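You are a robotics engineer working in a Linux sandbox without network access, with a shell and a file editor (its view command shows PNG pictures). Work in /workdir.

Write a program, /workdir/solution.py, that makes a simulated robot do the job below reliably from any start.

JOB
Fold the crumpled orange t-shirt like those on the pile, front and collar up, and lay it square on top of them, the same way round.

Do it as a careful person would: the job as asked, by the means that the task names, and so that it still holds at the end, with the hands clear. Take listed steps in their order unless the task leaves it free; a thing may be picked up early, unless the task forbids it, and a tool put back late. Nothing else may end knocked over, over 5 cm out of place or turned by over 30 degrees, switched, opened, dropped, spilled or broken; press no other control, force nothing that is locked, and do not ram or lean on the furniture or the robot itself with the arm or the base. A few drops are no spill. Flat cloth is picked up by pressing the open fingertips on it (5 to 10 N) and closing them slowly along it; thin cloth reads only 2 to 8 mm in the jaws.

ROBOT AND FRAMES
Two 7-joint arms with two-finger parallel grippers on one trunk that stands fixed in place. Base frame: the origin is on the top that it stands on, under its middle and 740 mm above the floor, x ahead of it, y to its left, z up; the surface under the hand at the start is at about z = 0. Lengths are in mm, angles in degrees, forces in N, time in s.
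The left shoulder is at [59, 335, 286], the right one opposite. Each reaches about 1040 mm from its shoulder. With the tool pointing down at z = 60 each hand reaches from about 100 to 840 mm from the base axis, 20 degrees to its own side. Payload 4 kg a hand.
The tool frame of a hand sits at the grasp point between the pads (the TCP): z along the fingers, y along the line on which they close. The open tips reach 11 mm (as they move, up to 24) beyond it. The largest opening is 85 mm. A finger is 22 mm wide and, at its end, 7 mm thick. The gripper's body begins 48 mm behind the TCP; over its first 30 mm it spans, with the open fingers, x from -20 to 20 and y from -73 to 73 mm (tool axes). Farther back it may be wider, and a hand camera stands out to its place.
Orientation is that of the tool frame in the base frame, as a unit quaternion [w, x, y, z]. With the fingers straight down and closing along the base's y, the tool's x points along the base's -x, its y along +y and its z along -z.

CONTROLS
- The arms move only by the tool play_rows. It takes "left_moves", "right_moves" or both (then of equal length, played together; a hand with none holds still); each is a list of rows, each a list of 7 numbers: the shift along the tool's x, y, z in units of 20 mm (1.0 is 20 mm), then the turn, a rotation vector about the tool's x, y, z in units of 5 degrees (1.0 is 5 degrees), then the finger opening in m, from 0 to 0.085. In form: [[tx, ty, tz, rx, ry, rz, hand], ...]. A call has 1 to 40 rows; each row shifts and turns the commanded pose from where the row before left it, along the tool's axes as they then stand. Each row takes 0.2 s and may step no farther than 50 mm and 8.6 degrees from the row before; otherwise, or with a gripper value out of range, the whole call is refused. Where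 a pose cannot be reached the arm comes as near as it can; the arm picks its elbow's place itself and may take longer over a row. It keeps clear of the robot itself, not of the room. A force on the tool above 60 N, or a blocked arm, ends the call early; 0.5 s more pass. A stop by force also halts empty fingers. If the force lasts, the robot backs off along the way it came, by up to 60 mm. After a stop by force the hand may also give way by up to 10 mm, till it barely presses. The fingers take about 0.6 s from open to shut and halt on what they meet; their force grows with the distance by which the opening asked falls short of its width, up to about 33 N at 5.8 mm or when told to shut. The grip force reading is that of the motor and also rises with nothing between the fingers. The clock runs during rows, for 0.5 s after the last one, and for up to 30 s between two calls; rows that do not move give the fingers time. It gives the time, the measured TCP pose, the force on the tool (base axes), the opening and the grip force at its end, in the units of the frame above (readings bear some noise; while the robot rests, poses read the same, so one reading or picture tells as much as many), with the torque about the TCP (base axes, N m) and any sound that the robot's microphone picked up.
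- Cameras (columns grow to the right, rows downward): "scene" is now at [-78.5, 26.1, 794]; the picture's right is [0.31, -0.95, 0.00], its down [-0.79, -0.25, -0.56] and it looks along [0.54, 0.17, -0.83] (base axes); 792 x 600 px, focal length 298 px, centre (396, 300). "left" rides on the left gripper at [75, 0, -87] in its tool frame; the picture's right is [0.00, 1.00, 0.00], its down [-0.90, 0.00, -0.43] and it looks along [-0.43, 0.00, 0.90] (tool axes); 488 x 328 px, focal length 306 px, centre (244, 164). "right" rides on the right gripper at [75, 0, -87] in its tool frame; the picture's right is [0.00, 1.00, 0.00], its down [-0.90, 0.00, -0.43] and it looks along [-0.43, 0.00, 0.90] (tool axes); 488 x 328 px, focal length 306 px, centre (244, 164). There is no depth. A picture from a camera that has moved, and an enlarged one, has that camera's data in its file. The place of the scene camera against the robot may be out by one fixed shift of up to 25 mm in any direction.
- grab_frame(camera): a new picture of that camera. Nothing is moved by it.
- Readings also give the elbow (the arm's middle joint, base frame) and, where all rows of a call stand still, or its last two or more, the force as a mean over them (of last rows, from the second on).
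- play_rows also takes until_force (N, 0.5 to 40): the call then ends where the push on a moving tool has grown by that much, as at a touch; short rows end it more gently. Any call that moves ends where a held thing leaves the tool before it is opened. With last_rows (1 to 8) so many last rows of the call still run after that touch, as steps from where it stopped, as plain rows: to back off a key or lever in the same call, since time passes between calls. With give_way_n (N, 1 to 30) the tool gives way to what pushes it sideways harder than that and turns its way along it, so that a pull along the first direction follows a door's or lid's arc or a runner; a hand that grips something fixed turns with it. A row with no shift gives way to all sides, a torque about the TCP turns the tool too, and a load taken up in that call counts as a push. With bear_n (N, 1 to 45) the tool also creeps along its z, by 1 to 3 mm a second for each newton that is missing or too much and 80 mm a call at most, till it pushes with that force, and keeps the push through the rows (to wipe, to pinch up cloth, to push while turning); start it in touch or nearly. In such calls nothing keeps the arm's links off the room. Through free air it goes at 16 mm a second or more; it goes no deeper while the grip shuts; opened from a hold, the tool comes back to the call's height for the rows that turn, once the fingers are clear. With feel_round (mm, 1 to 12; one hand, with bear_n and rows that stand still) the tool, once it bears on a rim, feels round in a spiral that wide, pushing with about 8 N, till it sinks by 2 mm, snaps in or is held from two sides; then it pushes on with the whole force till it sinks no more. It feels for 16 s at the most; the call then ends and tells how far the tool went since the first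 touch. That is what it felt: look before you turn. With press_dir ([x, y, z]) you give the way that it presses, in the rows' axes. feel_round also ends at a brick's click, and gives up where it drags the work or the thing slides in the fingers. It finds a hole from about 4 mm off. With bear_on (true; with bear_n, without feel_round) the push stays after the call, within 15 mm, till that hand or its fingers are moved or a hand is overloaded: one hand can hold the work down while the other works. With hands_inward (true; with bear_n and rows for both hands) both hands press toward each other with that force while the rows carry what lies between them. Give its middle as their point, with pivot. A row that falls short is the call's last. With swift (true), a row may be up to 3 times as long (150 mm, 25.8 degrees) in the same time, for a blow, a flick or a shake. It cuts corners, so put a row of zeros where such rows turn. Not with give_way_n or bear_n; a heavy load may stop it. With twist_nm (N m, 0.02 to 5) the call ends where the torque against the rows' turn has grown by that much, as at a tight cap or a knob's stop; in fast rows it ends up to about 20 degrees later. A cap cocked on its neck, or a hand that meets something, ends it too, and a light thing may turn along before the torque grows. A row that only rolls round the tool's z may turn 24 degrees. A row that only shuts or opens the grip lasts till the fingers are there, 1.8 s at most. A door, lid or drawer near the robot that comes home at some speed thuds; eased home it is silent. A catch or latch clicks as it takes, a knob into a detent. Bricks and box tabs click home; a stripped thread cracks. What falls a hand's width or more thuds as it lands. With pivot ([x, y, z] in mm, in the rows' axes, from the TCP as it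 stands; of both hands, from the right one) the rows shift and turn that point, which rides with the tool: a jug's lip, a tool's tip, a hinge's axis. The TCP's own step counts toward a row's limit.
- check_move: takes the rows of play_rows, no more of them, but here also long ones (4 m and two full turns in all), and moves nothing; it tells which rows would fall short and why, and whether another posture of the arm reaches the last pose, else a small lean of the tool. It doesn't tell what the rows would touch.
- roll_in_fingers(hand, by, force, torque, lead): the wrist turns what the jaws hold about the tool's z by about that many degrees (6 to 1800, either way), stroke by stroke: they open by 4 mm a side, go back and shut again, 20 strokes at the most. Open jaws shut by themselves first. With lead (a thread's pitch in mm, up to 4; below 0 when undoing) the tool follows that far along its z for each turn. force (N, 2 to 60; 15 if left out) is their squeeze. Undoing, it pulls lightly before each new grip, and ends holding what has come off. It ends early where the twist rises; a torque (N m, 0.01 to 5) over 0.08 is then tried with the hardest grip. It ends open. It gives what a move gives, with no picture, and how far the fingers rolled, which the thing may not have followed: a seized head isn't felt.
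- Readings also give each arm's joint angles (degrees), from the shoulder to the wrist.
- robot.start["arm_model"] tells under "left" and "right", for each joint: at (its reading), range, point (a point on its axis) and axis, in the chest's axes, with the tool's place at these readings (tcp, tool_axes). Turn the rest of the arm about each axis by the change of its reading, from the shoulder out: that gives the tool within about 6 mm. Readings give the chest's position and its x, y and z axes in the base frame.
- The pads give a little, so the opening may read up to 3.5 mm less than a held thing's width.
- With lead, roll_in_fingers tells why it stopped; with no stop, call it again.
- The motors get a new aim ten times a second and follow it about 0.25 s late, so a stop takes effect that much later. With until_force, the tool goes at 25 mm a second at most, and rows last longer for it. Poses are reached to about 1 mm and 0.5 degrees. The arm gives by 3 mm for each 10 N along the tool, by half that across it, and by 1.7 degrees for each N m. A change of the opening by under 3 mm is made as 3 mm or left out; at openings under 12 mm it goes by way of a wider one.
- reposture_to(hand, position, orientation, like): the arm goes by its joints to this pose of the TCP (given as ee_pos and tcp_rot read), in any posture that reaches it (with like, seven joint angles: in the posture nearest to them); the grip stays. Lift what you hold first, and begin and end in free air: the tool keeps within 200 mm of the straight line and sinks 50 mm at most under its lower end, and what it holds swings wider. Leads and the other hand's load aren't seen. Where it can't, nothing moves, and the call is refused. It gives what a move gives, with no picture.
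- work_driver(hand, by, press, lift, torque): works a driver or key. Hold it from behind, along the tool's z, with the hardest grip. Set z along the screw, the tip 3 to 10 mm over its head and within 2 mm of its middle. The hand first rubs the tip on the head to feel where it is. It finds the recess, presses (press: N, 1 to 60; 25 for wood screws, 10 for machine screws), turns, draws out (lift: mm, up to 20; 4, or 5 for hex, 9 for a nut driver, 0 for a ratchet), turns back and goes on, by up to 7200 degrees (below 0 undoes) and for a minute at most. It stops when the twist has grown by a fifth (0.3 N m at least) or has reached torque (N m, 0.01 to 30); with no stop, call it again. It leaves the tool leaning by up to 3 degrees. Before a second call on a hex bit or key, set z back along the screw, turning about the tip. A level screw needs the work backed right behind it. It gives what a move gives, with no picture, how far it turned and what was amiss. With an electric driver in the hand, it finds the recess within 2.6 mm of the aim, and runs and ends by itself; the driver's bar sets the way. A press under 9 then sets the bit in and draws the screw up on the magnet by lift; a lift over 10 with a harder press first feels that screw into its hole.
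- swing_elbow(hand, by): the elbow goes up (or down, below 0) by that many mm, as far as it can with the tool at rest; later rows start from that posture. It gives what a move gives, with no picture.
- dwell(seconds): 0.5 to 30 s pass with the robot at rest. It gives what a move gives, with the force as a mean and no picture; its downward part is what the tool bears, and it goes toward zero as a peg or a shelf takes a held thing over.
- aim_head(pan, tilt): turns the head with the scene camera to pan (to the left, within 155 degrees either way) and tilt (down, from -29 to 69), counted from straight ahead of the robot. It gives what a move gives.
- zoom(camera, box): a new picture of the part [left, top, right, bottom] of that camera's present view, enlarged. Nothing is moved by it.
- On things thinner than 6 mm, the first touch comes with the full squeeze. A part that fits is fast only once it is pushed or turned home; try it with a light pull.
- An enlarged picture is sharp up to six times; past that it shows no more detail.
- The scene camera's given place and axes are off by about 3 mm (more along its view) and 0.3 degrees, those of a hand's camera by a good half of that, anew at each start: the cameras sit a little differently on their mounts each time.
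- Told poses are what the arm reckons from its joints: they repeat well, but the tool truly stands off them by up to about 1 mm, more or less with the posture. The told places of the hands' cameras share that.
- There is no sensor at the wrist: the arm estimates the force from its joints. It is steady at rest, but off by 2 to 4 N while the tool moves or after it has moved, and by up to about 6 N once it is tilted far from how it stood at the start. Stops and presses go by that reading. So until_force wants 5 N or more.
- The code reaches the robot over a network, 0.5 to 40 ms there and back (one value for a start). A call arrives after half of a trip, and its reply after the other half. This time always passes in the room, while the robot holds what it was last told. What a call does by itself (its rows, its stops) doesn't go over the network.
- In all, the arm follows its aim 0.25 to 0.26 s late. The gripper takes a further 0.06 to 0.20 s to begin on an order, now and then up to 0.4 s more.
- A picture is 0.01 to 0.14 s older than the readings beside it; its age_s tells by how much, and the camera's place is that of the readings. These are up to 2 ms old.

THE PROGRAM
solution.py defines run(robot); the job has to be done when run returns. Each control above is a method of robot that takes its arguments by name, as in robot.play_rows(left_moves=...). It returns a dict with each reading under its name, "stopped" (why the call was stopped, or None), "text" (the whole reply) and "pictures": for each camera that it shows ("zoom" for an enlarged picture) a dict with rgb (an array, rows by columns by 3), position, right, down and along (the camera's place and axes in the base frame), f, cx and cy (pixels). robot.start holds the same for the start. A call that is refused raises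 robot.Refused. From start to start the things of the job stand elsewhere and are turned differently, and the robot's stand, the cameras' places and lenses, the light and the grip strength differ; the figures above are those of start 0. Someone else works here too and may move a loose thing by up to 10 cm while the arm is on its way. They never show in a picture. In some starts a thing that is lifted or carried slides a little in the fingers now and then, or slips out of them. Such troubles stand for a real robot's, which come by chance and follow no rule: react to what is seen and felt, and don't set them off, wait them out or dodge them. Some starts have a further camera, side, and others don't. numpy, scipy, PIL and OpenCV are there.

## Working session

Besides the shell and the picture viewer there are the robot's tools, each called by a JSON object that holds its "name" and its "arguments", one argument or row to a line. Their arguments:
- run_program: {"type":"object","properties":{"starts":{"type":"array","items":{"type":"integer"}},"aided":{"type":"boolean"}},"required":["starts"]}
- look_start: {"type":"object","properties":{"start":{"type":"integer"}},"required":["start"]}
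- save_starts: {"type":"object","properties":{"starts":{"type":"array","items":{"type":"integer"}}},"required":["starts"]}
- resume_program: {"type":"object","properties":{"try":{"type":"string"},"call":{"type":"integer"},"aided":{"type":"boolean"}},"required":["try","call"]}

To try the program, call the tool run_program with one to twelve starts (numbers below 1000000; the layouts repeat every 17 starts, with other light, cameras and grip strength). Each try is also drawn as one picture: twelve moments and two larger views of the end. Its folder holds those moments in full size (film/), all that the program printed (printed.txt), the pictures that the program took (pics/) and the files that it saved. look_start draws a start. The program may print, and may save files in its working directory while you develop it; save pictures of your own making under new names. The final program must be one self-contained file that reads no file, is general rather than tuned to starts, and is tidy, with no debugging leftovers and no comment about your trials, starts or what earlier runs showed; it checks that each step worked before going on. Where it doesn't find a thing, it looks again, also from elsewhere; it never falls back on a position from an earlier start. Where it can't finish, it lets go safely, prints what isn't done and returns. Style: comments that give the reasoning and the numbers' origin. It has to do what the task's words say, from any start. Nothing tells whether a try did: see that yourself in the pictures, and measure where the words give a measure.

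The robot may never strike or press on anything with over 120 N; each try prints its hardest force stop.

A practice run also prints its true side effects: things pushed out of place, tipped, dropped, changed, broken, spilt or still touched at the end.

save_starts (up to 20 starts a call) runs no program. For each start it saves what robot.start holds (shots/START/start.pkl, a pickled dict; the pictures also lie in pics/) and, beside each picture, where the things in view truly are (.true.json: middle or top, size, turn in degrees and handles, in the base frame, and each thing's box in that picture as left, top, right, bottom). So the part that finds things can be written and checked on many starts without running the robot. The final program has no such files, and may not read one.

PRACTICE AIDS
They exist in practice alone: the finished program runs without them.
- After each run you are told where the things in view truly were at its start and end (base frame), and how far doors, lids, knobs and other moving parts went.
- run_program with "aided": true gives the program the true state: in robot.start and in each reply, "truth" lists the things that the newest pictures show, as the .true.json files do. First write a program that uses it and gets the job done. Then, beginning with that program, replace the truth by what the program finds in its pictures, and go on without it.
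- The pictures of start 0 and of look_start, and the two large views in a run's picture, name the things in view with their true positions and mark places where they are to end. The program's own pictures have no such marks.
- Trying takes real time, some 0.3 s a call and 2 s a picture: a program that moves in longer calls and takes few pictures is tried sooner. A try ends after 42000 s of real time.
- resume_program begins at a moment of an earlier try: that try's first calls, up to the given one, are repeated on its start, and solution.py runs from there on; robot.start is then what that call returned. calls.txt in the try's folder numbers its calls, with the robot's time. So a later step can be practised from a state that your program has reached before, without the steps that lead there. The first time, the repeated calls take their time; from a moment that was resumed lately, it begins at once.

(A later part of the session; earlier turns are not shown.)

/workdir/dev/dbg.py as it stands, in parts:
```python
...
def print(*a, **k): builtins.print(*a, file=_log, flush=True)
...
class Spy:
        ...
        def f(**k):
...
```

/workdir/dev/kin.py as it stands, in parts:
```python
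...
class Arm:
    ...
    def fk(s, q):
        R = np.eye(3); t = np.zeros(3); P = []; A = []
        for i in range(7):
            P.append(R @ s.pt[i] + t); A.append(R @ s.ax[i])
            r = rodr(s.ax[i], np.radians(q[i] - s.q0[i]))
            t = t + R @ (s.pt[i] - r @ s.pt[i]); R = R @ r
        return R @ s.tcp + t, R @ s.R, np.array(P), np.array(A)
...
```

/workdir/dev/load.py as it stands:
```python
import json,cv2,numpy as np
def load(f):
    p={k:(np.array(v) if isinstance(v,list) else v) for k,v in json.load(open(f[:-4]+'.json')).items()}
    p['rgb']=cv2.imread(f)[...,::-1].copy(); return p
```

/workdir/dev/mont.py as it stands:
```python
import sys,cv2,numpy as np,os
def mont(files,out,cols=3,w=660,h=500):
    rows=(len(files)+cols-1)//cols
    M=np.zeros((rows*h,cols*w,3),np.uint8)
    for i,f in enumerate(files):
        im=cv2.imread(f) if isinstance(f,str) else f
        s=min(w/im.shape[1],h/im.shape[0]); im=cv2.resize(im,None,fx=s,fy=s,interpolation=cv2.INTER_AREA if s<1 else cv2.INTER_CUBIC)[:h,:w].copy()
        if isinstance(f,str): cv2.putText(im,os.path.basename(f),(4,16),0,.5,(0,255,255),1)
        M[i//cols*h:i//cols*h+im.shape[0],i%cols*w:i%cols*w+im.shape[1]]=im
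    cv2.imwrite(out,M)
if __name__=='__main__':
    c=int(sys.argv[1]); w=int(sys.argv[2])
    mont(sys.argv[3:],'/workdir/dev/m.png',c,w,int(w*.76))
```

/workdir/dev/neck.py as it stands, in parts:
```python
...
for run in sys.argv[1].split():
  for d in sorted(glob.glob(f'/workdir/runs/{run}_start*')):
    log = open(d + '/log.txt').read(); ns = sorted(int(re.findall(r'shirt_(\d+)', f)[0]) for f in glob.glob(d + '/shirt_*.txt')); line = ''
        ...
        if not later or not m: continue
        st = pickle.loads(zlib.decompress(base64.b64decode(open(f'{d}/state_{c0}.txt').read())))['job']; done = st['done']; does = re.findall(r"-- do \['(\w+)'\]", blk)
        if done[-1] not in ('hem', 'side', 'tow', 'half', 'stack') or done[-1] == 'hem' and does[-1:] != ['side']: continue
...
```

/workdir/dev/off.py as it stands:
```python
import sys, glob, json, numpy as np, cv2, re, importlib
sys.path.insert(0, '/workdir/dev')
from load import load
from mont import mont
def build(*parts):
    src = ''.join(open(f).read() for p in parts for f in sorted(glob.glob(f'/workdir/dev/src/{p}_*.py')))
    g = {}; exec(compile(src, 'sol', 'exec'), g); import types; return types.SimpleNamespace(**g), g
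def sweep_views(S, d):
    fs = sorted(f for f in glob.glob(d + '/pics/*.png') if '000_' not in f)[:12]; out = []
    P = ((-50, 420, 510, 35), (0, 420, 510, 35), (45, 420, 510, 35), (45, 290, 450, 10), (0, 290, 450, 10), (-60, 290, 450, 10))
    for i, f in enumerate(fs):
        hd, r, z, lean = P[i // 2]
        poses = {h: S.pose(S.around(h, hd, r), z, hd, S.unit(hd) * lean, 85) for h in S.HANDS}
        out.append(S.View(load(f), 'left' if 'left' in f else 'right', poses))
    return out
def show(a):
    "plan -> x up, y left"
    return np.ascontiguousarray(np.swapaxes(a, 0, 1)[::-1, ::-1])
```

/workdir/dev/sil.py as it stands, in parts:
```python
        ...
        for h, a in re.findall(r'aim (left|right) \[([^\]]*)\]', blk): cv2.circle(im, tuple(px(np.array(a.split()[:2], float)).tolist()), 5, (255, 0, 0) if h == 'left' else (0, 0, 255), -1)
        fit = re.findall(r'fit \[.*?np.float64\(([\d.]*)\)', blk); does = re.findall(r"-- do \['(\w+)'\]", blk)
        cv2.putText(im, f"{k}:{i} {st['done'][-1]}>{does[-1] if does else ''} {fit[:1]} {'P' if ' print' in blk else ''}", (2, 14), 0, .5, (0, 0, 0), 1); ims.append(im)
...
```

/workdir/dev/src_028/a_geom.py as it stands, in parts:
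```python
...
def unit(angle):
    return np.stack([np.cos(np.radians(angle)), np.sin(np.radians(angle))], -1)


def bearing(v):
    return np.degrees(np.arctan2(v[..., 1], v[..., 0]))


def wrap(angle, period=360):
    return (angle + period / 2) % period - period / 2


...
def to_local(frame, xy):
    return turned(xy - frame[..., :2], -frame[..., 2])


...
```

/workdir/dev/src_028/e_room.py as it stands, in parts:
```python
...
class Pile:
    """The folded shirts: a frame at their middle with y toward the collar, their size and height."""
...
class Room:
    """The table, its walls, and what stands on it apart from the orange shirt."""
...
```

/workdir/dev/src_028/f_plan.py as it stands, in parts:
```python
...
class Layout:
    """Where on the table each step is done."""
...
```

```bash
cd /workdir/runs; for k in 47 49 50 65 94 111 130 96 104 113 128; do echo "## $k"; grep -E "^-- do \['(half|stack|heap)|squared|faces_up|collar|neat|print area|Trying" 028_start$k/log.txt | sed 's/array//g; s/np.float64//g' | tr -s ' ' | tr '\n' '|' | cut -c1-1500; echo; done
```

```text
## 47
-- do ['heap'] t=84.3 rating 0.4| squared [([337., 216., 334.]), ([259., 417.]), (29.0)]| squared [([371., 199., 329.]), ([182., 423.]), (12.0)]| squared [([280., 61., 330.]), ([182., 423.]), (12.0)]|-- do ['half'] t=406.4 rating 6.0| print area 2572 at [-4. 32.] views 2| squared [([183., -89., 337.]), ([190., 213.]), (12.0)] print| faces_up True print|-- do ['stack'] t=440.5 rating 5.2| print area 2564 at [37. -4.] views 1| squared [([649., 474., 54.]), ([187., 213.]), (14.0)] print| faces_up True print| collar 29.0 print| neat False|-- do ['heap'] t=476.0 rating 0.4|

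## 49
-- do ['heap'] t=88.3 rating 0.4| squared [([342., 212., 333.]), ([258., 419.]), (23.0)]| squared [([379., 191., 327.]), ([171., 427.]), (10.0)]| squared [([278., 52., 329.]), ([170., 425.]), (10.0)]|-- do ['half'] t=398.7 rating 6.7| print area 2812 at [-2. 32.] views 2| squared [([ 179., -122., 325.]), ([181., 216.]), (11.0)] print| faces_up True print|-- do ['stack'] t=433.1 rating 5.3| print area 2824 at [38. -8.] views 1| squared [([666., 470., 52.]), ([187., 211.]), (10.0)] print| faces_up True print| collar -8.0 print| neat False|-- do ['heap'] t=475.2 rating 0.4| squared [([341., 212., 330.]), ([263., 423.]), (16.0)]|

## 50
-- do ['heap'] t=84.8 rating 0.4| squared [([344., 213., 332.]), ([270., 415.]), (50.0)]| squared [([377., 193., 326.]), ([189., 428.]), (10.0)]| squared [([283., 60., 327.]), ([189., 428.]), (11.0)]|-- do ['half'] t=493.6 rating 6.1| print area 2652 at [ 3. 29.] views 2| squared [([ 179., -114., 328.]), ([199., 229.]), (11.0)] print| faces_up True print|-- do ['stack'] t=522.7 rating 4.9| print area 2684 at [ 33. -14.] views 1| squared [([645., 476., 45.]), ([203., 227.]), (13.0)] print| faces_up True print| collar -40.0 print| neat False|-- do ['heap'] t=561.9 rating 0.4|

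## 65
-- do ['heap'] t=82.3 rating 0.5|Trying again: a hand holds no cloth| squared [([308., 181., 330.]), ([270., 421.]), (55.0)]| squared [([338., 160., 325.]), ([195., 434.]), (9.0)]| squared [([269., 60., 324.]), ([194., 433.]), (11.0)]|-- do ['half'] t=381.0 rating 8.1| print area 2444 at [-6. 31.] views 1| squared [([180., -64., 326.]), ([197., 214.]), (15.0)] print| faces_up True print|-- do ['stack'] t=411.3 rating 4.3| print area 2628 at [38. -4.] views 1| squared [([619., 437., 51.]), ([204., 214.]), (11.0)] print| faces_up True print| collar -21.0 print| neat False|-- do ['heap'] t=441.0 rating 0.5|

## 94
-- do ['heap'] t=80.4 rating 0.8|Trying again: no free way for the hands|Trying again: no free way for the hands|Trying again: no free way for the hands|-- do ['heap'] t=247.3 rating 0.1|Trying again: no free way for the hands|Trying again: no free way for the hands|Trying again: no free way for the hands|-- do ['heap'] t=422.6 rating 0.1| squared [([356., -62., 184.]), ([268., 411.]), (51.0)]| squared [([319., -62., 176.]), ([186., 424.]), (7.0)]|-- do ['half'] t=642.5 rating 1.1| print area 2480 at [ -7. -33.] views 1| squared [([325., 90., 173.]), ([194., 207.]), (9.0)] print| faces_up True print|-- do ['stack'] t=695.2 rating 2.3|

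## 111
-- do ['heap'] t=79.8 rating 0.8| squared [([358., -60., 180.]), ([253., 414.]), (21.0)]| squared [([326., -60., 176.]), ([189., 423.]), (8.0)]|-- do ['half'] t=295.9 rating 1.1| print area 2476 at [ 3. -33.] views 2| squared [([333., 89., 175.]), ([192., 210.]), (7.0)] print| faces_up True print|-- do ['stack'] t=341.9 rating 2.5| print area 2572 at [-38. 5.] views 1| squared [([ 277., -481., -78.]), ([188., 213.]), (11.0)] print| faces_up True print| collar -26.0 print| neat False|-- do ['heap'] t=380.4 rating 0.4| squared [([344., -65., 177.]), ([274., 409.]), (40.0)]| squared [([312., -62., 174.]), ([211., 414.]), (9.0)]|-- do ['half'] t=639.4 rating 1.1| print area 2668 at [ -7. -35.] views 1| squared [([331., 90., 171.]), ([230., 203.]), (12.0)] print| faces_up True print|-- do ['heap'] t=661.0 rating 0.4|

## 130
-- do ['heap'] t=82.3 rating 0.8| squared [([ 408., -103., 175.]), ([258., 415.]), (34.0)]| squared [([368., -93., 169.]), ([176., 423.]), (10.0)]|-- do ['half'] t=306.1 rating 3.7| print area 2540 at [ -5. -34.] views 1| squared [([404., 85., 168.]), ([190., 211.]), (10.0)] print| faces_up True print|-- do ['stack'] t=355.3 rating 3.9| print area 2688 at [-41. 6.] views 1| squared [([ 239., -548., -79.]), ([185., 214.]), (12.0)] print| faces_up True print| collar -24.0 print| neat False|-- do ['heap'] t=398.4 rating 0.1|

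## 96
-- do ['heap'] t=84.2 rating 0.8| squared [([ 407., -101., 176.]), ([266., 410.]), (49.0)]| squared [([367., -94., 169.]), ([184., 428.]), (9.0)]|-- do ['half'] t=325.7 rating 1.2| print area 2720 at [ -0. -21.] views 1| squared [([414., 89., 168.]), ([196., 214.]), (19.0)] print| faces_up True print|-- do ['stack'] t=371.8 rating 1.4| print area 2716 at [-33. -3.] views 1| squared [([ 292., -531., -75.]), ([207., 224.]), (10.0)] print| faces_up True print| collar -10.0 print| neat True| print area 2720 at [-33. -2.] views 1| squared [([ 292., -532., -75.]), ([208., 224.]), (10.0)] print| print area 2576 at [-41. 0.] views 1| squared [([ 144., -574., -73.]), ([207., 227.]), (12.0)] print|

## 104
-- do ['heap'] t=80.7 rating 0.8| squared [([ 403., -105., 175.]), ([258., 419.]), (23.0)]| squared [([ 364., -101., 171.]), ([179., 425.]), (10.0)]|-- do ['half'] t=321.0 rating 0.4| print area 2644 at [ 3. -40.] views 2| squared [([380., 77., 162.]), ([182., 211.]), (13.0)] print| faces_up True print|-- do ['stack'] t=364.1 rating 1.2| print area 2712 at [-45. -3.] views 1| squared [([ 280., -519., -72.]), ([187., 212.]), (10.0)] print| faces_up True print| collar -4.0 print| neat True| print area 2740 at [-45. -3.] views 1| squared [([ 280., -520., -72.]), ([187., 212.]), (9.0)] print| print area 2572 at [-52. -1.] views 1| squared [([ 131., -567., -69.]), ([188., 216.]), (11.0)] print|

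## 113
-- do ['heap'] t=82.6 rating 0.8| squared [([397., -89., 176.]), ([256., 409.]), (22.0)]| squared [([359., -84., 171.]), ([178., 419.]), (12.0)]|-- do ['half'] t=285.2 rating 3.2| print area 2952 at [ -6. -30.] views 1| squared [([391., 96., 168.]), ([195., 212.]), (12.0)] print| faces_up True print|-- do ['stack'] t=328.9 rating 3.7| print area 2244 at [-37. 3.] views 1| squared [([ 241., -534., -77.]), ([195., 208.]), (12.0)] print| faces_up True print| collar -14.0 print| neat True| print area 2268 at [-38. 4.] views 1| squared [([ 241., -534., -77.]), ([196., 208.]), (12.0)] print| print area 2532 at [-38. 18.] views 1| squared [([ 132., -571., -78.]), ([200., 211.]), (13.0)] print|

## 128
-- do ['heap'] t=83.7 rating 0.8| squared [([351., -63., 178.]), ([260., 414.]), (30.0)]| squared [([313., -59., 174.]), ([187., 425.]), (9.0)]|-- do ['half'] t=326.2 rating 1.2| print area 2428 at [ -1. -26.] views 2| squared [([319., 119., 162.]), ([195., 206.]), (20.0)] print| faces_up True print|-- do ['stack'] t=370.9 rating 2.3| print area 2296 at [-32. -3.] views 2| squared [([ 276., -487., -77.]), ([191., 208.]), (11.0)] print| faces_up True print| collar 0.0 print| neat True| print area 2340 at [-32. -2.] views 2| squared [([ 276., -487., -77.]), ([191., 208.]), (11.0)] print| print area 2740 at [-25. 7.] views 2| squared [([ 83., -525., -75.]), ([196., 206.]), (12.0)] print| print area 2292 at [-42. 5.] views 2| squared [([ 86., -521., -74.]), ([197., 212.]), (12.0)] print| print area 2748 at [-27. 9.] views 6| squared [([ 68., -502., -71.]), ([195., 206.]), (7.0)] print|
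```

```bash
cd /workdir/dev; cat > t18.py <<'EOF'
from off import *
import time, resource, tracemalloc
S, g = build('[a-i]')
k, fr = 2, (129, -555, -89)
V = sweep_views(S, f'keep/{k}'); print('views', resource.getrusage(0).ru_maxrss // 1024)
R = S.Room(V); print('room', resource.getrusage(0).ru_maxrss // 1024)
P = S.Pile(np.array(fr, float), np.array([188., 228]), 42); c = time.process_time(); L = S.Layout(R, P); print('layout', resource.getrusage(0).ru_maxrss // 1024, time.process_time() - c)
EOF
python3 t18.py; cd ../runs; grep -h -A2 "^layout" 028_start{104,130,47,94}/log.txt | grep -v "^layout" | cut -c1-100 | head; for k in 104 130 47 94 96 111 113 128 49 50 65; do grep -E "cpu[1-9][0-9]" 028_start$k/log.txt | cut -c1-60; done; ls -la 028_start121; grep -E "push|thing.*folded|find_pile" 028_start104/log.txt | grep -v "^==" | cut -c1-260 | tail -15
```

```text
views 116
room 178
layout 589 18.903879588
pile {'frame': array([ 129., -557.,  -90.]), 'size': array([188., 224.]), 'top': np.float64(41.48920
== step after call 27 things [(array([473., 324.]), 712), (array([ 113., -562.]), 403)] ['drop']
--
pile {'frame': array([ 123., -557.,  -89.]), 'size': array([189., 223.]), 'top': np.float64(40.79756
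== step after call 27 things [(array([445., 334.]), 718), (array([ 113., -543.]), 403)] ['drop']
--
pile {'frame': array([654., 482.,  47.]), 'size': array([190., 229.]), 'top': np.float64(38.00047999
== step after call 31 things [(array([666., 478.]), 396), (array([-211.,  118.]), 339)] ['drop']
--
pile {'frame': array([  78., -504.,  -87.]), 'size': array([191., 232.]), 'top': np.float64(36.86617
#28 [190s t=78.5 cpu24.2] look_at15  [225,-118,421] F[-1,-2,
#28 [193s t=79.5 cpu25.4] look_at16  [226,-118,421] F[1,0,-1
#32 [172s t=84.3 cpu17.8] look_at5  [466,387,340] F[1,0,-1] 
#29 [182s t=78.1 cpu22.2] look_at10  [226,-118,422] F[0,0,0]
#28 [199s t=82.0 cpu26.1] look_at16  [224,-118,420] F[-2,-1,
#29 [183s t=77.5 cpu21.5] look_at12  [226,-118,420] F[0,1,-1
#183 [2103s t=398.8 cpu14.7] approach12  [536,111,390] F[0,1
#28 [190s t=80.4 cpu24.9] look_at16  [225,-118,421] F[1,-1,1
#29 [188s t=81.1 cpu23.4] look_at9  [224,-120,420] F[0,-1,0]
#32 [179s t=88.3 cpu19.0] look_at6  [465,395,340] F[1,2,1] o
#32 [173s t=84.8 cpu18.2] look_at6  [462,412,420] F[1,-1,0] 
#32 [156s t=82.3 cpu13.8] look_at5  [469,297,421] F[-1,-1,0]
total 1260
drwxr-xr-x   4 agent agent    4096 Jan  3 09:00 .
drwxr-xr-x 134 agent agent    4096 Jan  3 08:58 ..
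-rw-r--r--   1 agent agent     551 Jan  1  1970 calls.txt
drwxr-xr-x   2 agent agent    4096 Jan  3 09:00 film
-rw-r--r--   1 agent agent 1162785 Jan  1  1970 film.png
-rw-r--r--   1 agent agent    5391 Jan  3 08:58 log.txt
drwxr-xr-x   2 agent agent    4096 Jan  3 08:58 pics
-rw-r--r--   1 agent agent       0 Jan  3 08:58 printed.txt
-rw-r--r--   1 agent agent   97147 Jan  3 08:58 solution.py
   find_pile {'frame': array([ 129., -557.,  -90.]), 'size': array([188., 224.]), 'top': np.float64(41.48920252142737), 'body': array([181., 212.])}
   find_pile {'frame': array([ 127., -558.,  -87.]), 'size': array([193., 228.]), 'top': np.float64(41.48920252142737), 'body': array([186., 216.])}
#156 [1883s t=356.2 cpu0.0] push4  [276,-42,262] F[-1,-1,1] o85.3 g0 q[74,19,20,93,-7,70,97] | [-24,-570,33] F[0,-1,-2] o36.0 g0 q[-112,36,0,126,-4,35,119]
#157 [1888s t=359.9 cpu0.0] push16  [276,-42,262] F[-1,-1,1] o85.3 g0 q[74,19,20,93,-7,70,97] | [157,-562,35] F[-6,-2,9] o36.4 g1 q[-86,34,-7,131,-14,28,96]
#158 [1889s t=361.0 cpu0.0] push2  [276,-42,262] F[-1,-1,1] o85.3 g0 q[74,19,20,93,-7,70,97] | [137,-563,30] F[1,0,-1] o36.0 g0 q[-89,35,-7,132,-13,28,99]
#159 [1889s t=361.9 cpu0.0] push2  [276,-42,262] F[-1,-1,1] o85.3 g0 q[74,19,20,93,-7,70,97] | [136,-564,118] F[0,-1,-1] o36.0 g0 q[-89,20,-5,128,-11,46,95]
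   thing {'name': 'folded small t-shirt', 'centre': [282.0, -519.0, 31.0], 'size': [189.0, 229.0, 21.0], 'yaw': -75.0, 'tilt': 0, 'foot_top_z': [21.0, 42.0]}
   thing {'name': 'folded small t-shirt', 'centre': [280.0, -521.0, 10.0], 'size': [189.0, 229.0, 21.0], 'yaw': -77.0, 'tilt': 0, 'foot_top_z': [-2.0, 22.0]}
   find_pile {'frame': array([ 284., -522.,  -74.]), 'size': array([191., 225.]), 'top': np.float64(41.48920252142737), 'body': array([184., 213.])}
#191 [2238s t=410.2 cpu0.0] push4  [171,-85,262] F[-2,-1,1] o85.0 g0 q[75,19,1,92,-1,69,1] | [428,-482,27] F[0,-1,0] o60.1 g0 q[-18,41,1,108,7,38,-151]
#192 [2278s t=413.9 cpu0.0] push16  [171,-85,262] F[-2,-1,1] o85.0 g0 q[75,19,1,92,-1,69,1] | [252,-530,29] F[2,0,0] o60.1 g0 q[-36,33,4,134,14,20,-138]
#193 [2284s t=414.8 cpu0.0] push2  [171,-85,262] F[-2,-1,1] o85.0 g0 q[75,19,1,92,-1,69,1] | [273,-526,27] F[0,0,0] o60.1 g0 q[-32,34,4,131,12,21,-140]
#194 [2285s t=415.7 cpu0.0] push2  [171,-85,262] F[-2,-1,1] o85.0 g0 q[75,19,1,92,-1,69,1] | [273,-525,114] F[1,0,0] o60.1 g0 q[-35,20,1,127,10,39,-136]
   thing {'name': 'folded small t-shirt', 'centre': [131.0, -567.0, 31.0], 'size': [189.0, 229.0, 21.0], 'yaw': -72.0, 'tilt': 0, 'foot_top_z': [21.0, 42.0]}
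   thing {'name': 'folded small t-shirt', 'centre': [137.0, -568.0, 10.0], 'size': [189.0, 229.0, 21.0], 'yaw': -75.0, 'tilt': 0, 'foot_top_z': [-2.0, 22.0]}
```

```bash
cd /workdir/dev; cat top.py; python3 top.py 028 "50 111 130 47 49 65"
```

```text
"""top.py run 'k k' : packet before and after stacking, mapped to the plan in its own frame, with the true neck"""
from off import *
import json
S, g = build('[a-i]'); ims = []
for k in sys.argv[2].split():
    d = f'/workdir/runs/{sys.argv[1]}_start{k}'; log = open(d + '/log.txt').read(); zs = sorted(glob.glob(d + '/pics/*zoom.png')); n = 0
    for blk in log.split('== step after call ')[1:]:
        if 'print area' not in blk: continue
        count = len(re.findall(r'pic ', blk.split('print area')[1].split('squared')[0])) - 2; fs = zs[n:n + count]; n += count
        fr, size = [np.array(a.replace(',', ' ').split(), float) for a in re.findall(r'squared \[array\(\[([^\]]*)\]\), array\(\[([^\]]*)\]', blk)[0]]
        z = 57 if "'stack']" in blk.split('\n')[0] else 15
        cams = [json.load(open(f[:-3] + 'json')) for f in fs]; c = None
        P = [load(f) for f in fs]; p = min(P, key=lambda p: S.length(np.array(p['position'][:2]) - fr[:2]) / p['position'][2])
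        def uv(q): s = (q - p['position']) @ np.array([p['right'], p['down'], p['along']]).T; return np.array([p['cx'], p['cy']]) - .5 + p['f'] * s[..., :2] / s[..., 2:]
        loc = (np.moveaxis(np.indices((420, 380))[::-1], 0, -1) - (190, 210)) / (1.5, -1.5)
        im = cv2.remap(p['rgb'][..., ::-1].copy(), uv(S.at(S.to_world(fr, loc), z)).astype('f4'), None, cv2.INTER_LINEAR).astype(float); im = np.clip(im * 215 / np.percentile(im, 98), 0, 255).astype('u1')
        px = lambda q: tuple(np.rint(np.array(q) * (1.5, -1.5) + (190, 210)).astype(int).tolist())
        cv2.rectangle(im, px(-size / 2), px(size / 2), (0, 255, 0), 1); cv2.line(im, px((0, -140)), px((0, 140)), (0, 255, 0), 1); t = ''
        m = re.findall(r'neck \[([^\]]*)\]', blk)
        if m: q = S.to_local(fr, np.array(m[0].split(','), float)[:2]); cv2.circle(im, px(q), 4, (255, 0, 0), -1); t = f'{q[0] * np.sign(q[1]):.0f}'
        if z == 15: im = im[::-1, ::-1].copy()
        cv2.putText(im, f"{k} {'stack' if z > 20 else 'half'} {t}", (4, 16), 0, .6, (0, 0, 255), 2); ims.append(im)
mont(ims, 'm.png', 6, 323, 357)
```

View /workdir/dev/m.png

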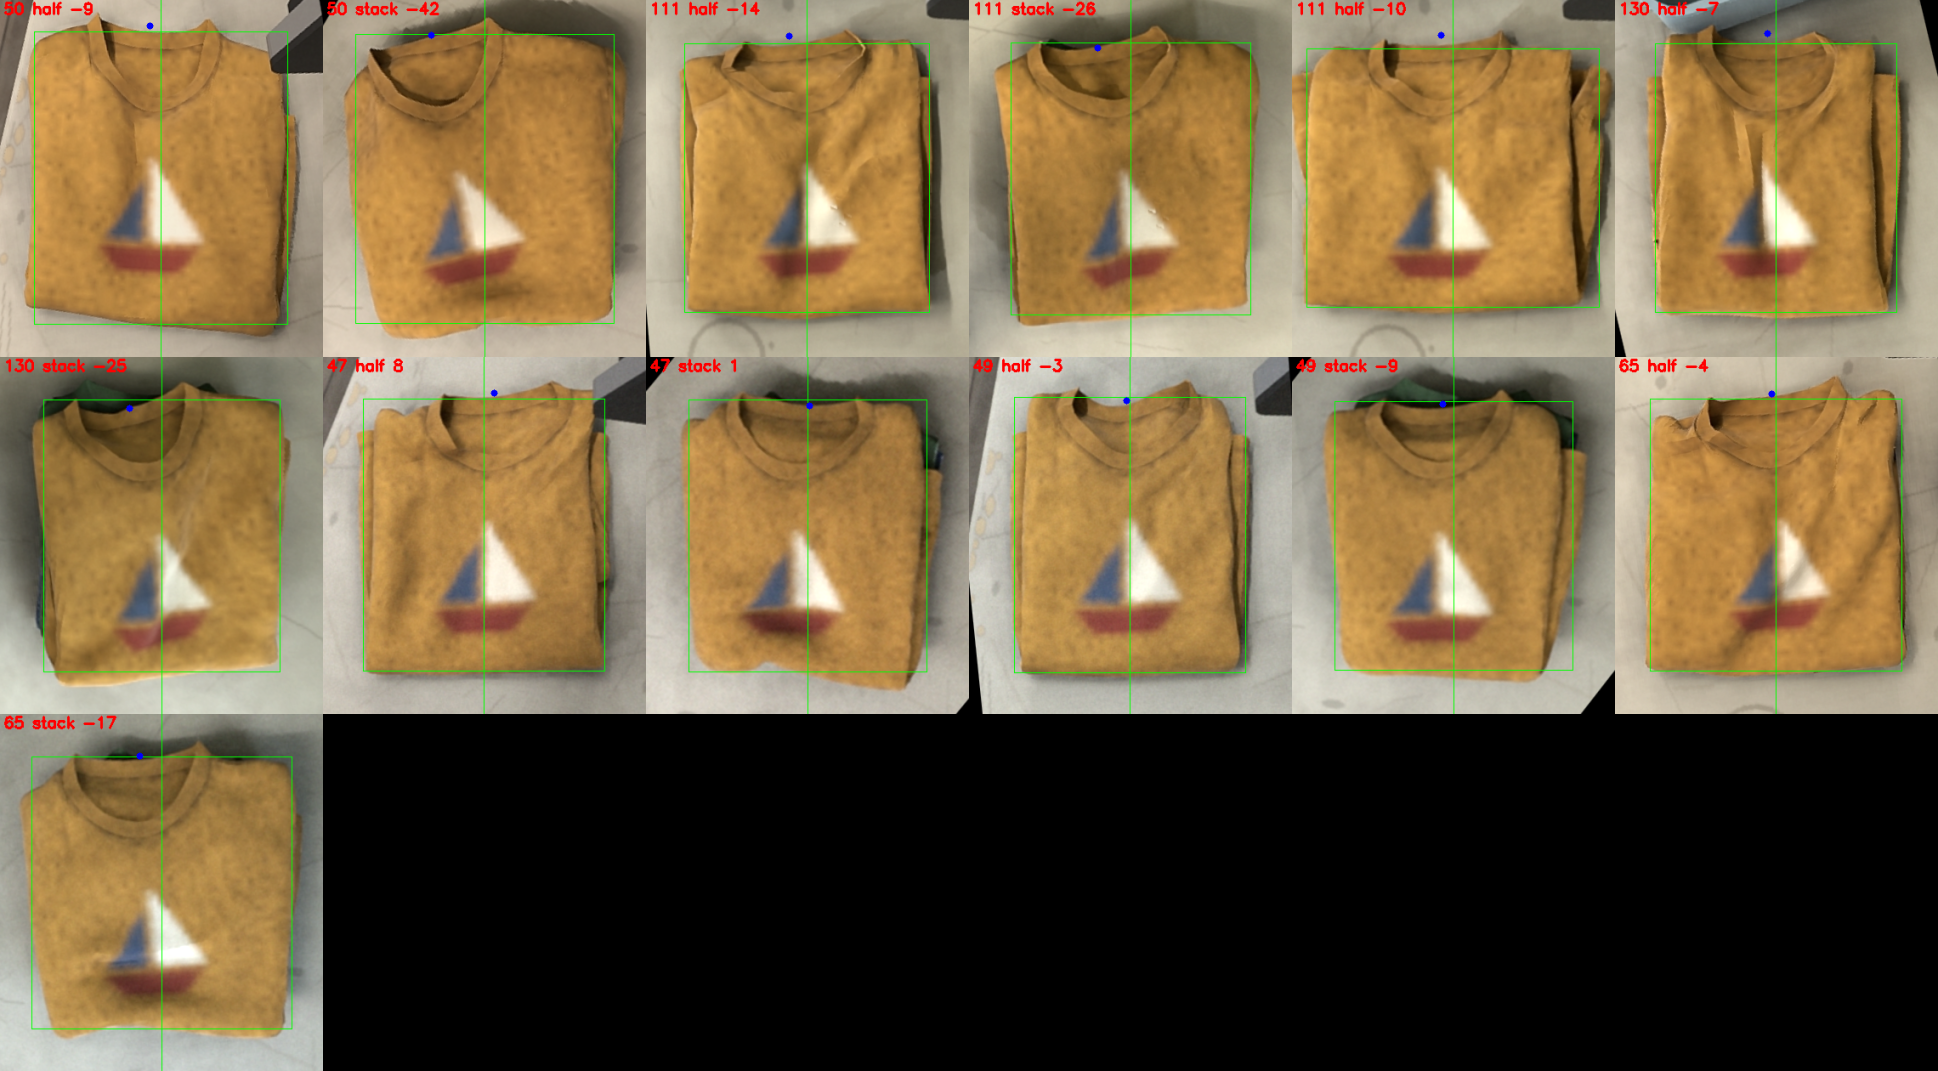

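```bash
cd /workdir/dev; cat kin.py | head -40; cat off.py; awk '/do \[.stack/,/neat/' ../runs/028_start130/log.txt | cut -c1-250 | head -40
```

```text
import numpy as np
from scipy.spatial.transform import Rotation as Rot
def rodr(a, t):
    K = np.array([[0, -a[2], a[1]], [a[2], 0, -a[0]], [-a[1], a[0], 0]])
    return np.eye(3) + np.sin(t) * K + (1 - np.cos(t)) * K @ K
class Arm:
    def __init__(s, start, h):
        m = start['arm_model'][h]; c = np.array(start['chest position'])
        s.q0 = np.array(m['at']); s.lim = np.array(m['range'])
        s.pt = np.array(m['point']) + c; s.ax = np.array(m['axis']); s.ax /= np.linalg.norm(s.ax, axis=1)[:, None]
        s.tcp = np.array(m['tcp']) + c; s.R = np.array(m['tool_axes']).T
    def fk(s, q):
        R = np.eye(3); t = np.zeros(3); P = []; A = []
        for i in range(7):
            P.append(R @ s.pt[i] + t); A.append(R @ s.ax[i])
            r = rodr(s.ax[i], np.radians(q[i] - s.q0[i]))
            t = t + R @ (s.pt[i] - r @ s.pt[i]); R = R @ r
        return R @ s.tcp + t, R @ s.R, np.array(P), np.array(A)
    def ik(s, p, Q, q, it=60, pull=0.3):
        q = np.array(q, float)
        for k in range(it):
            x, R, P, A = s.fk(q)
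            e = np.r_[(p - x) / 300, Rot.from_matrix(Q @ R.T).as_rotvec()]
            J = np.vstack([np.cross(A, x - P).T / 300, A.T])
            Ji = J.T @ np.linalg.inv(J @ J.T + 1e-3 * np.eye(6))
            g = np.zeros(7); g[2] = -np.radians(q[2]) * pull
            d = Ji @ e + (np.eye(7) - Ji @ J) @ g * (k < it - 10)
            d *= min(1, .3 / (np.abs(d).max() + 1e-9))
            q = np.clip(q + np.degrees(d), s.lim[:, 0], s.lim[:, 1])
        x, R, P, A = s.fk(q)
        return q, np.linalg.norm(p - x), np.degrees(Rot.from_matrix(Q @ R.T).magnitude()), P
import sys, glob, json, numpy as np, cv2, re, importlib
sys.path.insert(0, '/workdir/dev')
from load import load
from mont import mont
def build(*parts):
    src = ''.join(open(f).read() for p in parts for f in sorted(glob.glob(f'/workdir/dev/src/{p}_*.py')))
    g = {}; exec(compile(src, 'sol', 'exec'), g); import types; return types.SimpleNamespace(**g), g
def sweep_views(S, d):
    fs = sorted(f for f in glob.glob(d + '/pics/*.png') if '000_' not in f)[:12]; out = []
    P = ((-50, 420, 510, 35), (0, 420, 510, 35), (45, 420, 510, 35), (45, 290, 450, 10), (0, 290, 450, 10), (-60, 290, 450, 10))
    for i, f in enumerate(fs):
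        hd, r, z, lean = P[i // 2]
        poses = {h: S.pose(S.around(h, hd, r), z, hd, S.unit(hd) * lean, 85) for h in S.HANDS}
        out.append(S.View(load(f), 'left' if 'left' in f else 'right', poses))
    return out
def show(a):
    "plan -> x up, y left"
    return np.ascontiguousarray(np.swapaxes(a, 0, 1)[::-1, ::-1])
-- do ['stack'] t=355.3 rating 3.9
#151 [1819s t=358.9 cpu0.3] approach10  [332,-147,269] F[0,1,-1] o62.6 g0 q[58,28,7,78,-16,67,38] | [459,-448,230] F[0,-1,0] o61.9 g0 q[-45,19,-18,104,-16,57,39]
#152 [1821s t=362.2 cpu0.0] approach10  [316,0,120] F[0,0,-1] o39.1 g0 q[87,32,35,110,-6,42,-40] | [452,-28,122] F[0,-2,-1] o38.8 g0 q[22,36,-13,94,-5,48,-41]
#153 [1823s t=364.5 cpu0.0] straighten0  [316,0,120] F[0,0,-2] o39.1 g0 q[62,29,0,109,20,44,-65] | [452,-28,122] F[0,-2,-1] o38.8 g0 q[22,36,-13,94,-5,48,-41]
#154 [1824s t=366.5 cpu0.0] straighten0  [316,0,120] F[0,0,-2] o39.1 g0 q[62,29,0,109,19,44,-65] | [452,-28,122] F[0,-2,0] o38.8 g0 q[30,36,0,95,-15,50,-33]
#155 pic left cpu0.0 own [[375, 174, 10], [465, 159, 9], [455, 86, 9], [310, 67, 23]] neck [421.0, 197.0, 2.0] open 0.29 top 42.0 corners [[519, 146, 9], [346, 205, 22], [303, 1, 29], [471, -33, 9]]
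   aim left [325.  23.   4. 708.  12.   7.  39.] moved 1
#156 pic right cpu0.0 own [[375, 174, 10], [465, 159, 9], [455, 86, 9], [310, 67, 23]] neck [421.0, 197.0, 2.0] open 0.29 top 42.0 corners [[519, 146, 9], [346, 205, 22], [303, 1, 29], [471, -33, 9]]
   aim right [453.  -4.   4. 708.  -5.  10.  39.] moved 0
#157 [1834s t=367.9 cpu0.0] pinch4  [315,1,28] F[0,2,5] o39.4 g1 q[64,40,4,113,22,30,-70] | [451,-27,28] F[0,-1,5] o39.1 g1 q[29,45,-2,98,-16,37,-29]
#158 [1862s t=369.7 cpu0.0] pinch6  [320,18,31] F[1,-3,8] o13.9 g4 q[63,38,4,116,23,27,-69] | [456,-9,31] F[0,-3,6] o13.3 g3 q[31,46,-2,95,-16,38,-31]
#159 [1963s t=375.2 cpu0.0] pinch1  [321,19,31] F[4,-1,9] o6.8 g30 q[63,38,5,116,23,28,-69] | [456,-8,31] F[-1,-2,7] o8.2 g18 q[31,46,-2,95,-16,38,-31]
#160 [2024s t=378.5 cpu0.0] lead13  [351,168,250] F[1,-2,0] o6.8 g28 q[36,9,-9,111,20,65,-43] | [490,136,249] F[0,-1,0] o7.5 g16 q[31,47,-5,52,-25,81,-43]
#161 [2105s t=383.4 cpu0.0] carry18  [350,-450,314] F[2,-2,-2] o6.5 g28 q[69,54,-21,36,38,58,-6] | [375,-592,315] F[-2,-1,1] o7.1 g15 q[-32,13,27,94,-24,77,-16]
#162 [2190s t=387.8 cpu0.0] lead15  [159,-484,81] F[2,-1,1] o6.5 g28 q[63,72,-41,44,19,44,1] | [169,-623,86] F[1,-1,1] o7.1 g15 q[-62,26,30,131,-48,39,50]
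#163 [2222s t=389.7 cpu0.0] release7  [120,-490,150] F[1,0,-2] o32.0 g0 q[67,67,-41,41,20,49,-4] | [131,-629,154] F[0,-1,1] o32.0 g0 q[-62,17,37,126,-32,51,40]
== step after call 163 things [(array([444., 346.]), 719), (array([ 246., -538.]), 408)] ['side', 'half', 'stack']
#164 [2226s t=392.8 cpu0.0] straighten0  [120,-490,150] F[1,0,-1] o32.0 g0 q[78,62,-2,42,-25,50,15] | [131,-630,154] F[0,-2,0] o32.3 g0 q[-62,17,37,125,-32,51,40]
#165 [2227s t=395.1 cpu0.0] straighten0  [120,-490,150] F[1,0,-1] o32.0 g0 q[78,62,-2,42,-25,50,15] | [131,-630,154] F[1,-2,0] o32.3 g0 q[-90,15,2,125,-22,46,28]
#166 [2230s t=398.4 cpu0.0] look_at10  [298,-311,497] F[1,-2,-1] o85.3 g0 q[63,27,3,49,-22,68,11] | [327,-643,341] F[0,-1,-1] o85.3 g0 q[-55,18,-8,79,2,89,-2]
#167 pic left cpu0.0 own [[299, -498, 56], [337, -594, 46], [289, -550, 46], [240, -460, 56]] neck [332.0, -504.0, 48.0] open 0.28 top 78.0 corners [[357, -617, 53], [307, -431, 56], [111, -489, 56], [160, -650, 58]]
   print area 2688 at [-41.   6.] views 1
#168 pic left cpu0.2 own [[299, -498, 56], [337, -594, 46], [289, -550, 46], [240, -460, 56]] neck [332.0, -504.0, 48.0] open 0.28 top 78.0 corners [[357, -617, 53], [307, -431, 56], [111, -489, 56], [160, -650, 58]]
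#169 pic left cpu0.0 own [[299, -498, 56], [337, -594, 46], [289, -550, 46], [240, -460, 56]] neck [332.0, -504.0, 48.0] open 0.28 top 78.0 corners [[357, -617, 53], [307, -431, 56], [111, -489, 56], [160, -650, 58]]
#170 pic right cpu0.0 own [[299, -498, 56], [337, -594, 46], [289, -550, 46], [240, -460, 56]] neck [332.0, -504.0, 48.0] open 0.28 top 78.0 corners [[357, -617, 53], [307, -431, 56], [111, -489, 56], [160, -650, 58]]
#171 pic right cpu0.0 own [[299, -498, 56], [337, -594, 46], [289, -550, 46], [240, -460, 56]] neck [332.0, -504.0, 48.0] open 0.28 top 78.0 corners [[357, -617, 53], [307, -431, 56], [111, -489, 56], [160, -650, 58]]
   squared [array([ 239., -548.,  -79.]), array([185., 214.]), np.float64(12.0)] print
   faces_up True print
   collar -24.0 print
   neat False
```

View /workdir/runs/028_start128/film.png

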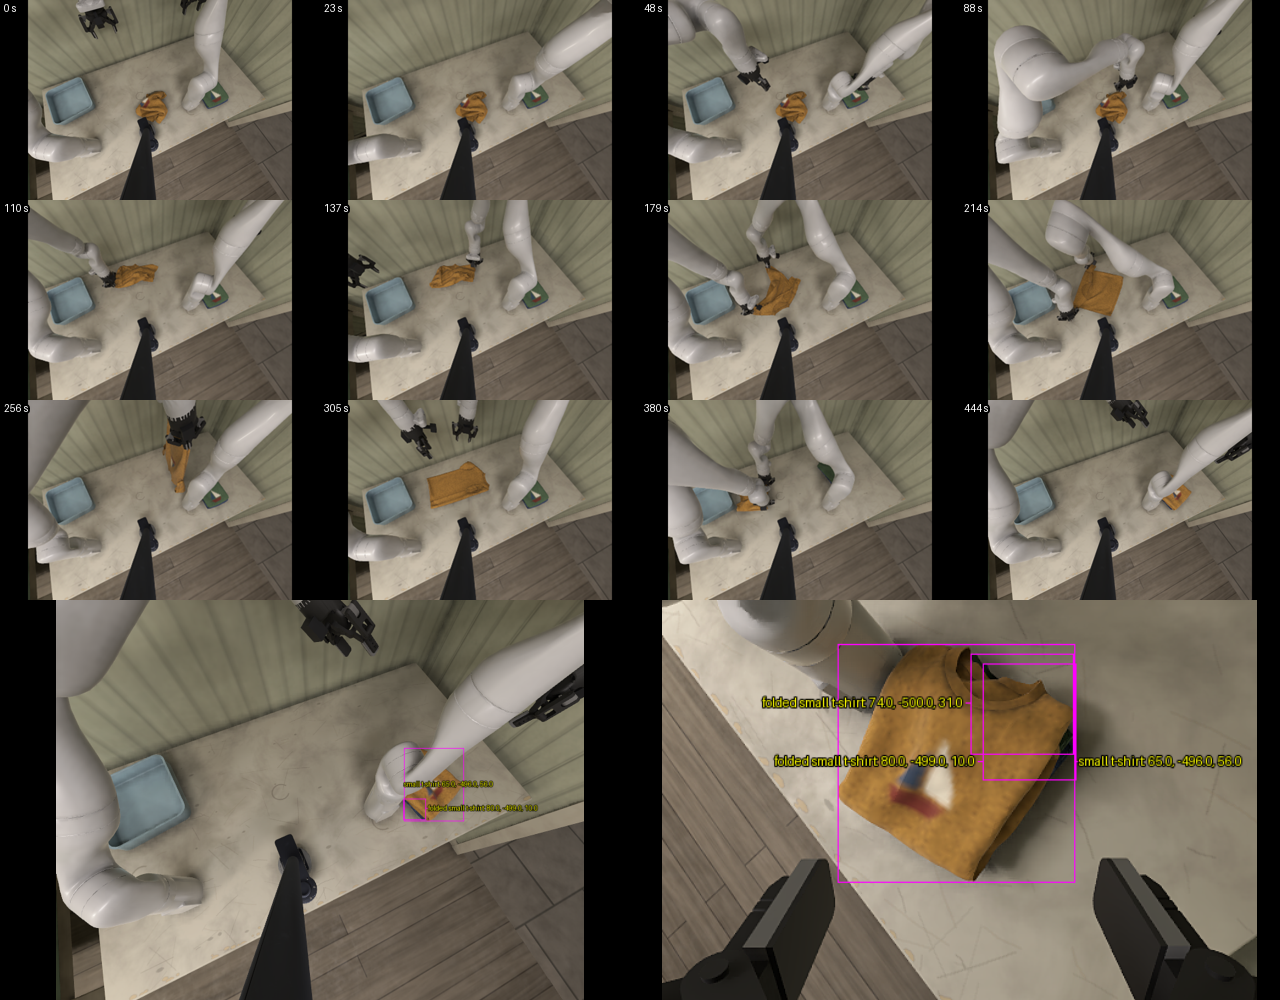

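```bash
cd /workdir/dev; cat > shear.py <<'EOF'
"""shear.py runs: where the neck and the outline land against where the grips predict"""
from off import *
from kin import Arm
import zlib, base64, pickle
S, g = build('[a-i]'); np.set_printoptions(precision=0, suppress=True, linewidth=250)
start = pickle.load(open('/workdir/shots/0/start.pkl', 'rb')); A = {h: Arm(start, h) for h in S.HANDS}
def tips(line):
    out = {}
    for h, m in zip(S.HANDS, re.findall(r'\[(-?\d+,-?\d+,-?\d+)\] F\S+ o(\S+) g(\d+) q\[([^\]]*)\]', line)):
        R = A[h].fk(np.array(m[3].split(','), float))[1]; out[h] = np.array(m[0].split(','), float) + 24 * R[:, 2], R, float(m[1]), int(m[2])
    return out
for run in sys.argv[1].split():
  for d in sorted(glob.glob(f'/workdir/runs/{run}_start*')):
    blks = open(d + '/log.txt').read().split('== step after call ')[1:]
    for a, b in zip(blks, blks[1:]):
        if "do ['stack']" not in a or 'neat' not in b: continue
        c0 = int(b.split()[0]); P = pickle.loads(zlib.decompress(base64.b64decode(open(f'{d}/state_{c0}.txt').read())))['pile']['frame']
        L = a.split("do ['stack']")[1].split('\n'); G = tips([l for l in L if ' pinch1 ' in l][0]); C = tips([l for l in L if ' carry' in l][-1]); E = tips([l for l in L if ' lead' in l][-1])
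        sq = lambda t: np.array(re.findall(r'squared \[array\(\[([^\]]*)\]', t)[0].replace(',', ' ').split(), float)
        f0, f1 = sq(a), sq(b); n0, n1 = [np.array(re.findall(r'neck \[([^\]]*)\]', t)[0].split(','), float)[:2] for t in (a, b)]
        hs = sorted(S.HANDS, key=lambda h: S.to_local(P, E[h][0][:2])[0]); gf = np.r_[(G[hs[0]][0] + G[hs[1]][0])[:2] / 2, S.bearing(G[hs[1]][0] - G[hs[0]][0])]
        tip = lambda T, f: np.array([np.degrees(np.arcsin(T[h][1][:2, 2] @ S.unit(f[2]))) for h in hs]); lean = lambda T, f: np.array([np.degrees(np.arcsin(T[h][1][:2, 2] @ S.unit(f[2] + 90))) for h in hs])
        tw = lambda T, f: np.array([S.wrap(S.bearing(T[h][1][:, 0]) - f[2], 180) for h in hs])
        print(d[-12:].lstrip('s/').replace('_start', ' '), 'B' if P[1] < 0 else 'A', 'neck', S.to_local(gf, n0), '->', S.to_local(P, n1), f'res {S.to_local(P, n1)[0] - S.to_local(gf, n0)[0]:3.0f} turn {S.wrap(f0[2] - gf[2], 180):2.0f} -> {S.wrap(f1[2] - P[2]):2.0f} mid', S.to_local(P, f1[:2]), 'tip', tip(G, gf), tip(C, P), tip(E, P), 'lean', lean(C, P), lean(E, P), 'tw', tw(C, P), 'o', [C[h][2] for h in hs])
EOF
python3 shear.py "025 026 027 028" | sort -k3,3 -s
```

```text
025 17 A neck [-19.  43.] -> [-3. 88.] res  16 turn -0 -> 11 mid [  3. -19.] tip [22.  4.] [52.  7.] [46. -4.] lean [  1. -23.] [  5. -13.] tw [57.  8.] o [4.0, 6.5]
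025 23 A neck [14. 45.] -> [23. 94.] res   9 turn -5 -> -1 mid [-2. -9.] tip [20.  4.] [52.  1.] [46. -3.] lean [ -0. -28.] [  5. -13.] tw [59.  8.] o [6.1, 6.1]
025 31 A neck [-5. 50.] -> [  4. 100.] res  10 turn -1 ->  2 mid [ 1. -3.] tip [33. 11.] [44.  1.] [ 39. -14.] lean [ -5. -27.] [  1. -12.] tw [2. 5.] o [7.2, 8.7]
026 12 A neck [ -1. 190.] -> [ -3. 108.] res  -2 turn  1 -> -0 mid [-0. -0.] tip [14.  4.] [53.  7.] [45.  8.] lean [21.  5.] [11. -4.] tw [70. 26.] o [7.6, 7.6]
026 20 A neck [  4. 176.] -> [ -5. 108.] res  -9 turn  0 ->  3 mid [-2.  2.] tip [14.  4.] [54.  2.] [46.  7.] lean [20. -1.] [12. -5.] tw [70. 26.] o [8.6, 8.2]
026 22 A neck [ -7. 191.] -> [-14. 104.] res  -7 turn -2 -> -0 mid [-0.  0.] tip [23.  4.] [54.  1.] [50.  6.] lean [19. -1.] [16. -4.] tw [70. 25.] o [7.7, 7.2]
026 25 A neck [  4. 175.] -> [-17. 113.] res -21 turn -5 ->  3 mid [-6.  2.] tip [15.  5.] [54.  1.] [45.  6.] lean [20. -0.] [12. -4.] tw [69. 25.] o [7.2, 7.6]
026 32 A neck [ -3. 170.] -> [-10. 113.] res  -7 turn -5 ->  3 mid [1. 3.] tip [14.  4.] [48.  1.] [45.  6.] lean [27. -1.] [12. -4.] tw [66. 26.] o [7.2, 7.6]
026 4 A neck [ -1. 177.] -> [-11. 107.] res -10 turn -2 ->  1 mid [-7. -2.] tip [22.  4.] [52.  1.] [45.  6.] lean [28. -1.] [12. -5.] tw [73. 25.] o [7.9, 7.6]
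027 35 A neck [  7. 178.] -> [-9. 97.] res -16 turn -4 ->  7 mid [-2. -3.] tip [14.  5.] [55.  2.] [51.  6.] lean [18. -1.] [15. -5.] tw [69. 23.] o [6.5, 7.2]
027 37 A neck [-13. 184.] -> [-17. 104.] res  -5 turn  3 ->  2 mid [1. 4.] tip [14.  3.] [54.  1.] [45.  7.] lean [21. -1.] [11. -4.] tw [70. 25.] o [6.1, 7.7]
027 39 A neck [-15. 195.] -> [-28. 104.] res -13 turn -2 ->  2 mid [-0. -1.] tip [14.  4.] [55.  1.] [45.  6.] lean [20. -1.] [12. -3.] tw [71. 25.] o [7.0, 6.7]
027 40 A neck [-20. 189.] -> [-17. 103.] res   3 turn  0 ->  2 mid [ 0. -2.] tip [14.  3.] [54.  1.] [44.  7.] lean [19. -1.] [12. -4.] tw [68. 25.] o [7.3, 6.4]
027 41 A neck [-17. 192.] -> [-23.  97.] res  -6 turn  2 ->  2 mid [-6. -5.] tip [21.  3.] [54.  1.] [44.  6.] lean [21. -1.] [11. -5.] tw [69. 25.] o [6.1, 6.8]
027 42 A neck [ -6. 187.] -> [ -4. 101.] res   2 turn -1 ->  1 mid [ 4. -4.] tip [23.  3.] [54.  2.] [51.  7.] lean [20. -2.] [17. -4.] tw [70. 25.] o [6.4, 7.6]
027 46 A neck [-20. 181.] -> [-28.  97.] res  -8 turn  2 ->  6 mid [-6. -1.] tip [22.  4.] [53.  1.] [44.  7.] lean [20. -0.] [13. -4.] tw [70. 26.] o [6.7, 6.4]
027 48 A neck [-19. 186.] -> [-13. 107.] res   5 turn  2 ->  4 mid [-4.  6.] tip [22.  3.] [44. -3.] [39.  2.] lean [21.  5.] [18.  2.] tw [61. 23.] o [7.1, 6.0]
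028 47 A neck [  6. 189.] -> [-20. 101.] res -26 turn -1 ->  7 mid [-10.  -1.] tip [15.  4.] [53.  1.] [45.  6.] lean [21. -1.] [12. -5.] tw [70. 25.] o [7.2, 6.8]
028 49 A neck [  1. 186.] -> [-21.  89.] res -22 turn -3 ->  5 mid [ -3. -13.] tip [23.  3.] [54.  3.] [50.  7.] lean [20. -1.] [16. -4.] tw [70. 26.] o [6.7, 7.2]
028 50 A neck [-40. 203.] -> [-47. 116.] res  -7 turn  7 -> -2 mid [-11.   2.] tip [13.  4.] [53.  9.] [45.  7.] lean [20.  4.] [11. -5.] tw [69. 26.] o [6.5, 6.0]
028 65 A neck [ -0. 187.] -> [-33. 100.] res -33 turn -3 ->  3 mid [-10.  -6.] tip [14.  4.] [44. -4.] [34.  1.] lean [22.  5.] [13.  2.] tw [62. 24.] o [6.8, 7.2]
025 70 B neck [ 8. 54.] -> [-5. 80.] res -12 turn -2 ->  2 mid [ 9. -7.] tip [ 3. -6.] [24. -9.] [23. -0.] lean [-48. -21.] [-25. -16.] tw [12. -2.] o [5.4, 8.8]
025 70 B neck [-23.  51.] -> [-27. 101.] res  -4 turn -4 ->  3 mid [-6. -5.] tip [ 3. -0.] [25. -9.] [23. -0.] lean [-48. -21.] [-24. -16.] tw [13. -2.] o [4.1, 4.1]
025 77 B neck [ 3. 46.] -> [ -1. 104.] res  -4 turn -1 -> -5 mid [-5.  4.] tip [ -3. -13.] [ 17. -11.] [15. -0.] lean [-42. -20.] [-24. -16.] tw [ 7. -2.] o [6.8, 7.6]
025 79 B neck [ 0. 49.] -> [ -7. 100.] res  -7 turn  6 ->  6 mid [ 4. -2.] tip [ 4. -6.] [25. -7.] [26.  2.] lean [-41.  -6.] [-18.  -7.] tw [11.  0.] o [6.0, 8.7]
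026 77 B neck [  4. 181.] -> [  3. 107.] res  -1 turn  1 -> -0 mid [-2.  3.] tip [10. -6.] [ 25. -10.] [18. -7.] lean [10. 10.] [-13.  17.] tw [-3.  1.] o [6.8, 6.8]
027 62 B neck [ -5. 188.] -> [ -3. 103.] res   2 turn -3 -> -0 mid [-3.  0.] tip [11.  1.] [32. -7.] [ 26. -15.] lean [ 8. 18.] [-15.  20.] tw [-3.  1.] o [6.5, 7.3]
027 87 B neck [-28. 186.] -> [-24.  89.] res   4 turn -0 -> -3 mid [-4. -3.] tip [10. -7.] [35. -8.] [26. -8.] lean [15. 17.] [-14.  17.] tw [-5.  1.] o [6.2, 4.3]
028 104 B neck [-10. 190.] -> [-14.  97.] res  -5 turn  1 ->  2 mid [-4. -3.] tip [10. -7.] [ 34. -10.] [ 26. -16.] lean [15.  9.] [-14.  19.] tw [-6.  0.] o [5.0, 6.8]
028 111 B neck [-12. 189.] -> [-19. 101.] res  -7 turn -1 -> -1 mid [ 5. -2.] tip [10. -6.] [ 26. -10.] [ 20. -16.] lean [11.  8.] [-12.  11.] tw [-3.  2.] o [6.8, 4.8]
028 113 B neck [ -2. 185.] -> [-19.  95.] res -17 turn -2 ->  2 mid [-4. -8.] tip [10. -7.] [33. -9.] [26. -7.] lean [10. 16.] [-20.  17.] tw [-3.  1.] o [6.8, 7.2]
028 128 B neck [-26. 179.] -> [-8. 93.] res  17 turn  3 ->  3 mid [-4. -3.] tip [10. -7.] [26. -8.] [22. -8.] lean [19.  9.] [-11.  16.] tw [-5. -0.] o [4.8, 6.3]
028 130 B neck [ -6. 190.] -> [-27.  93.] res -21 turn -1 ->  2 mid [ 1. -6.] tip [10. -6.] [34. -8.] [27.  0.] lean [17. 16.] [-20.  15.] tw [-7.  1.] o [6.5, 7.1]
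028 96 B neck [ 23. 187.] -> [  2. 123.] res -21 turn -6 ->  1 mid [ 6. 10.] tip [12. -6.] [34. -7.] [ 27. -16.] lean [ 8. 17.] [-13.  19.] tw [-2.  2.] o [6.8, 3.1]
```

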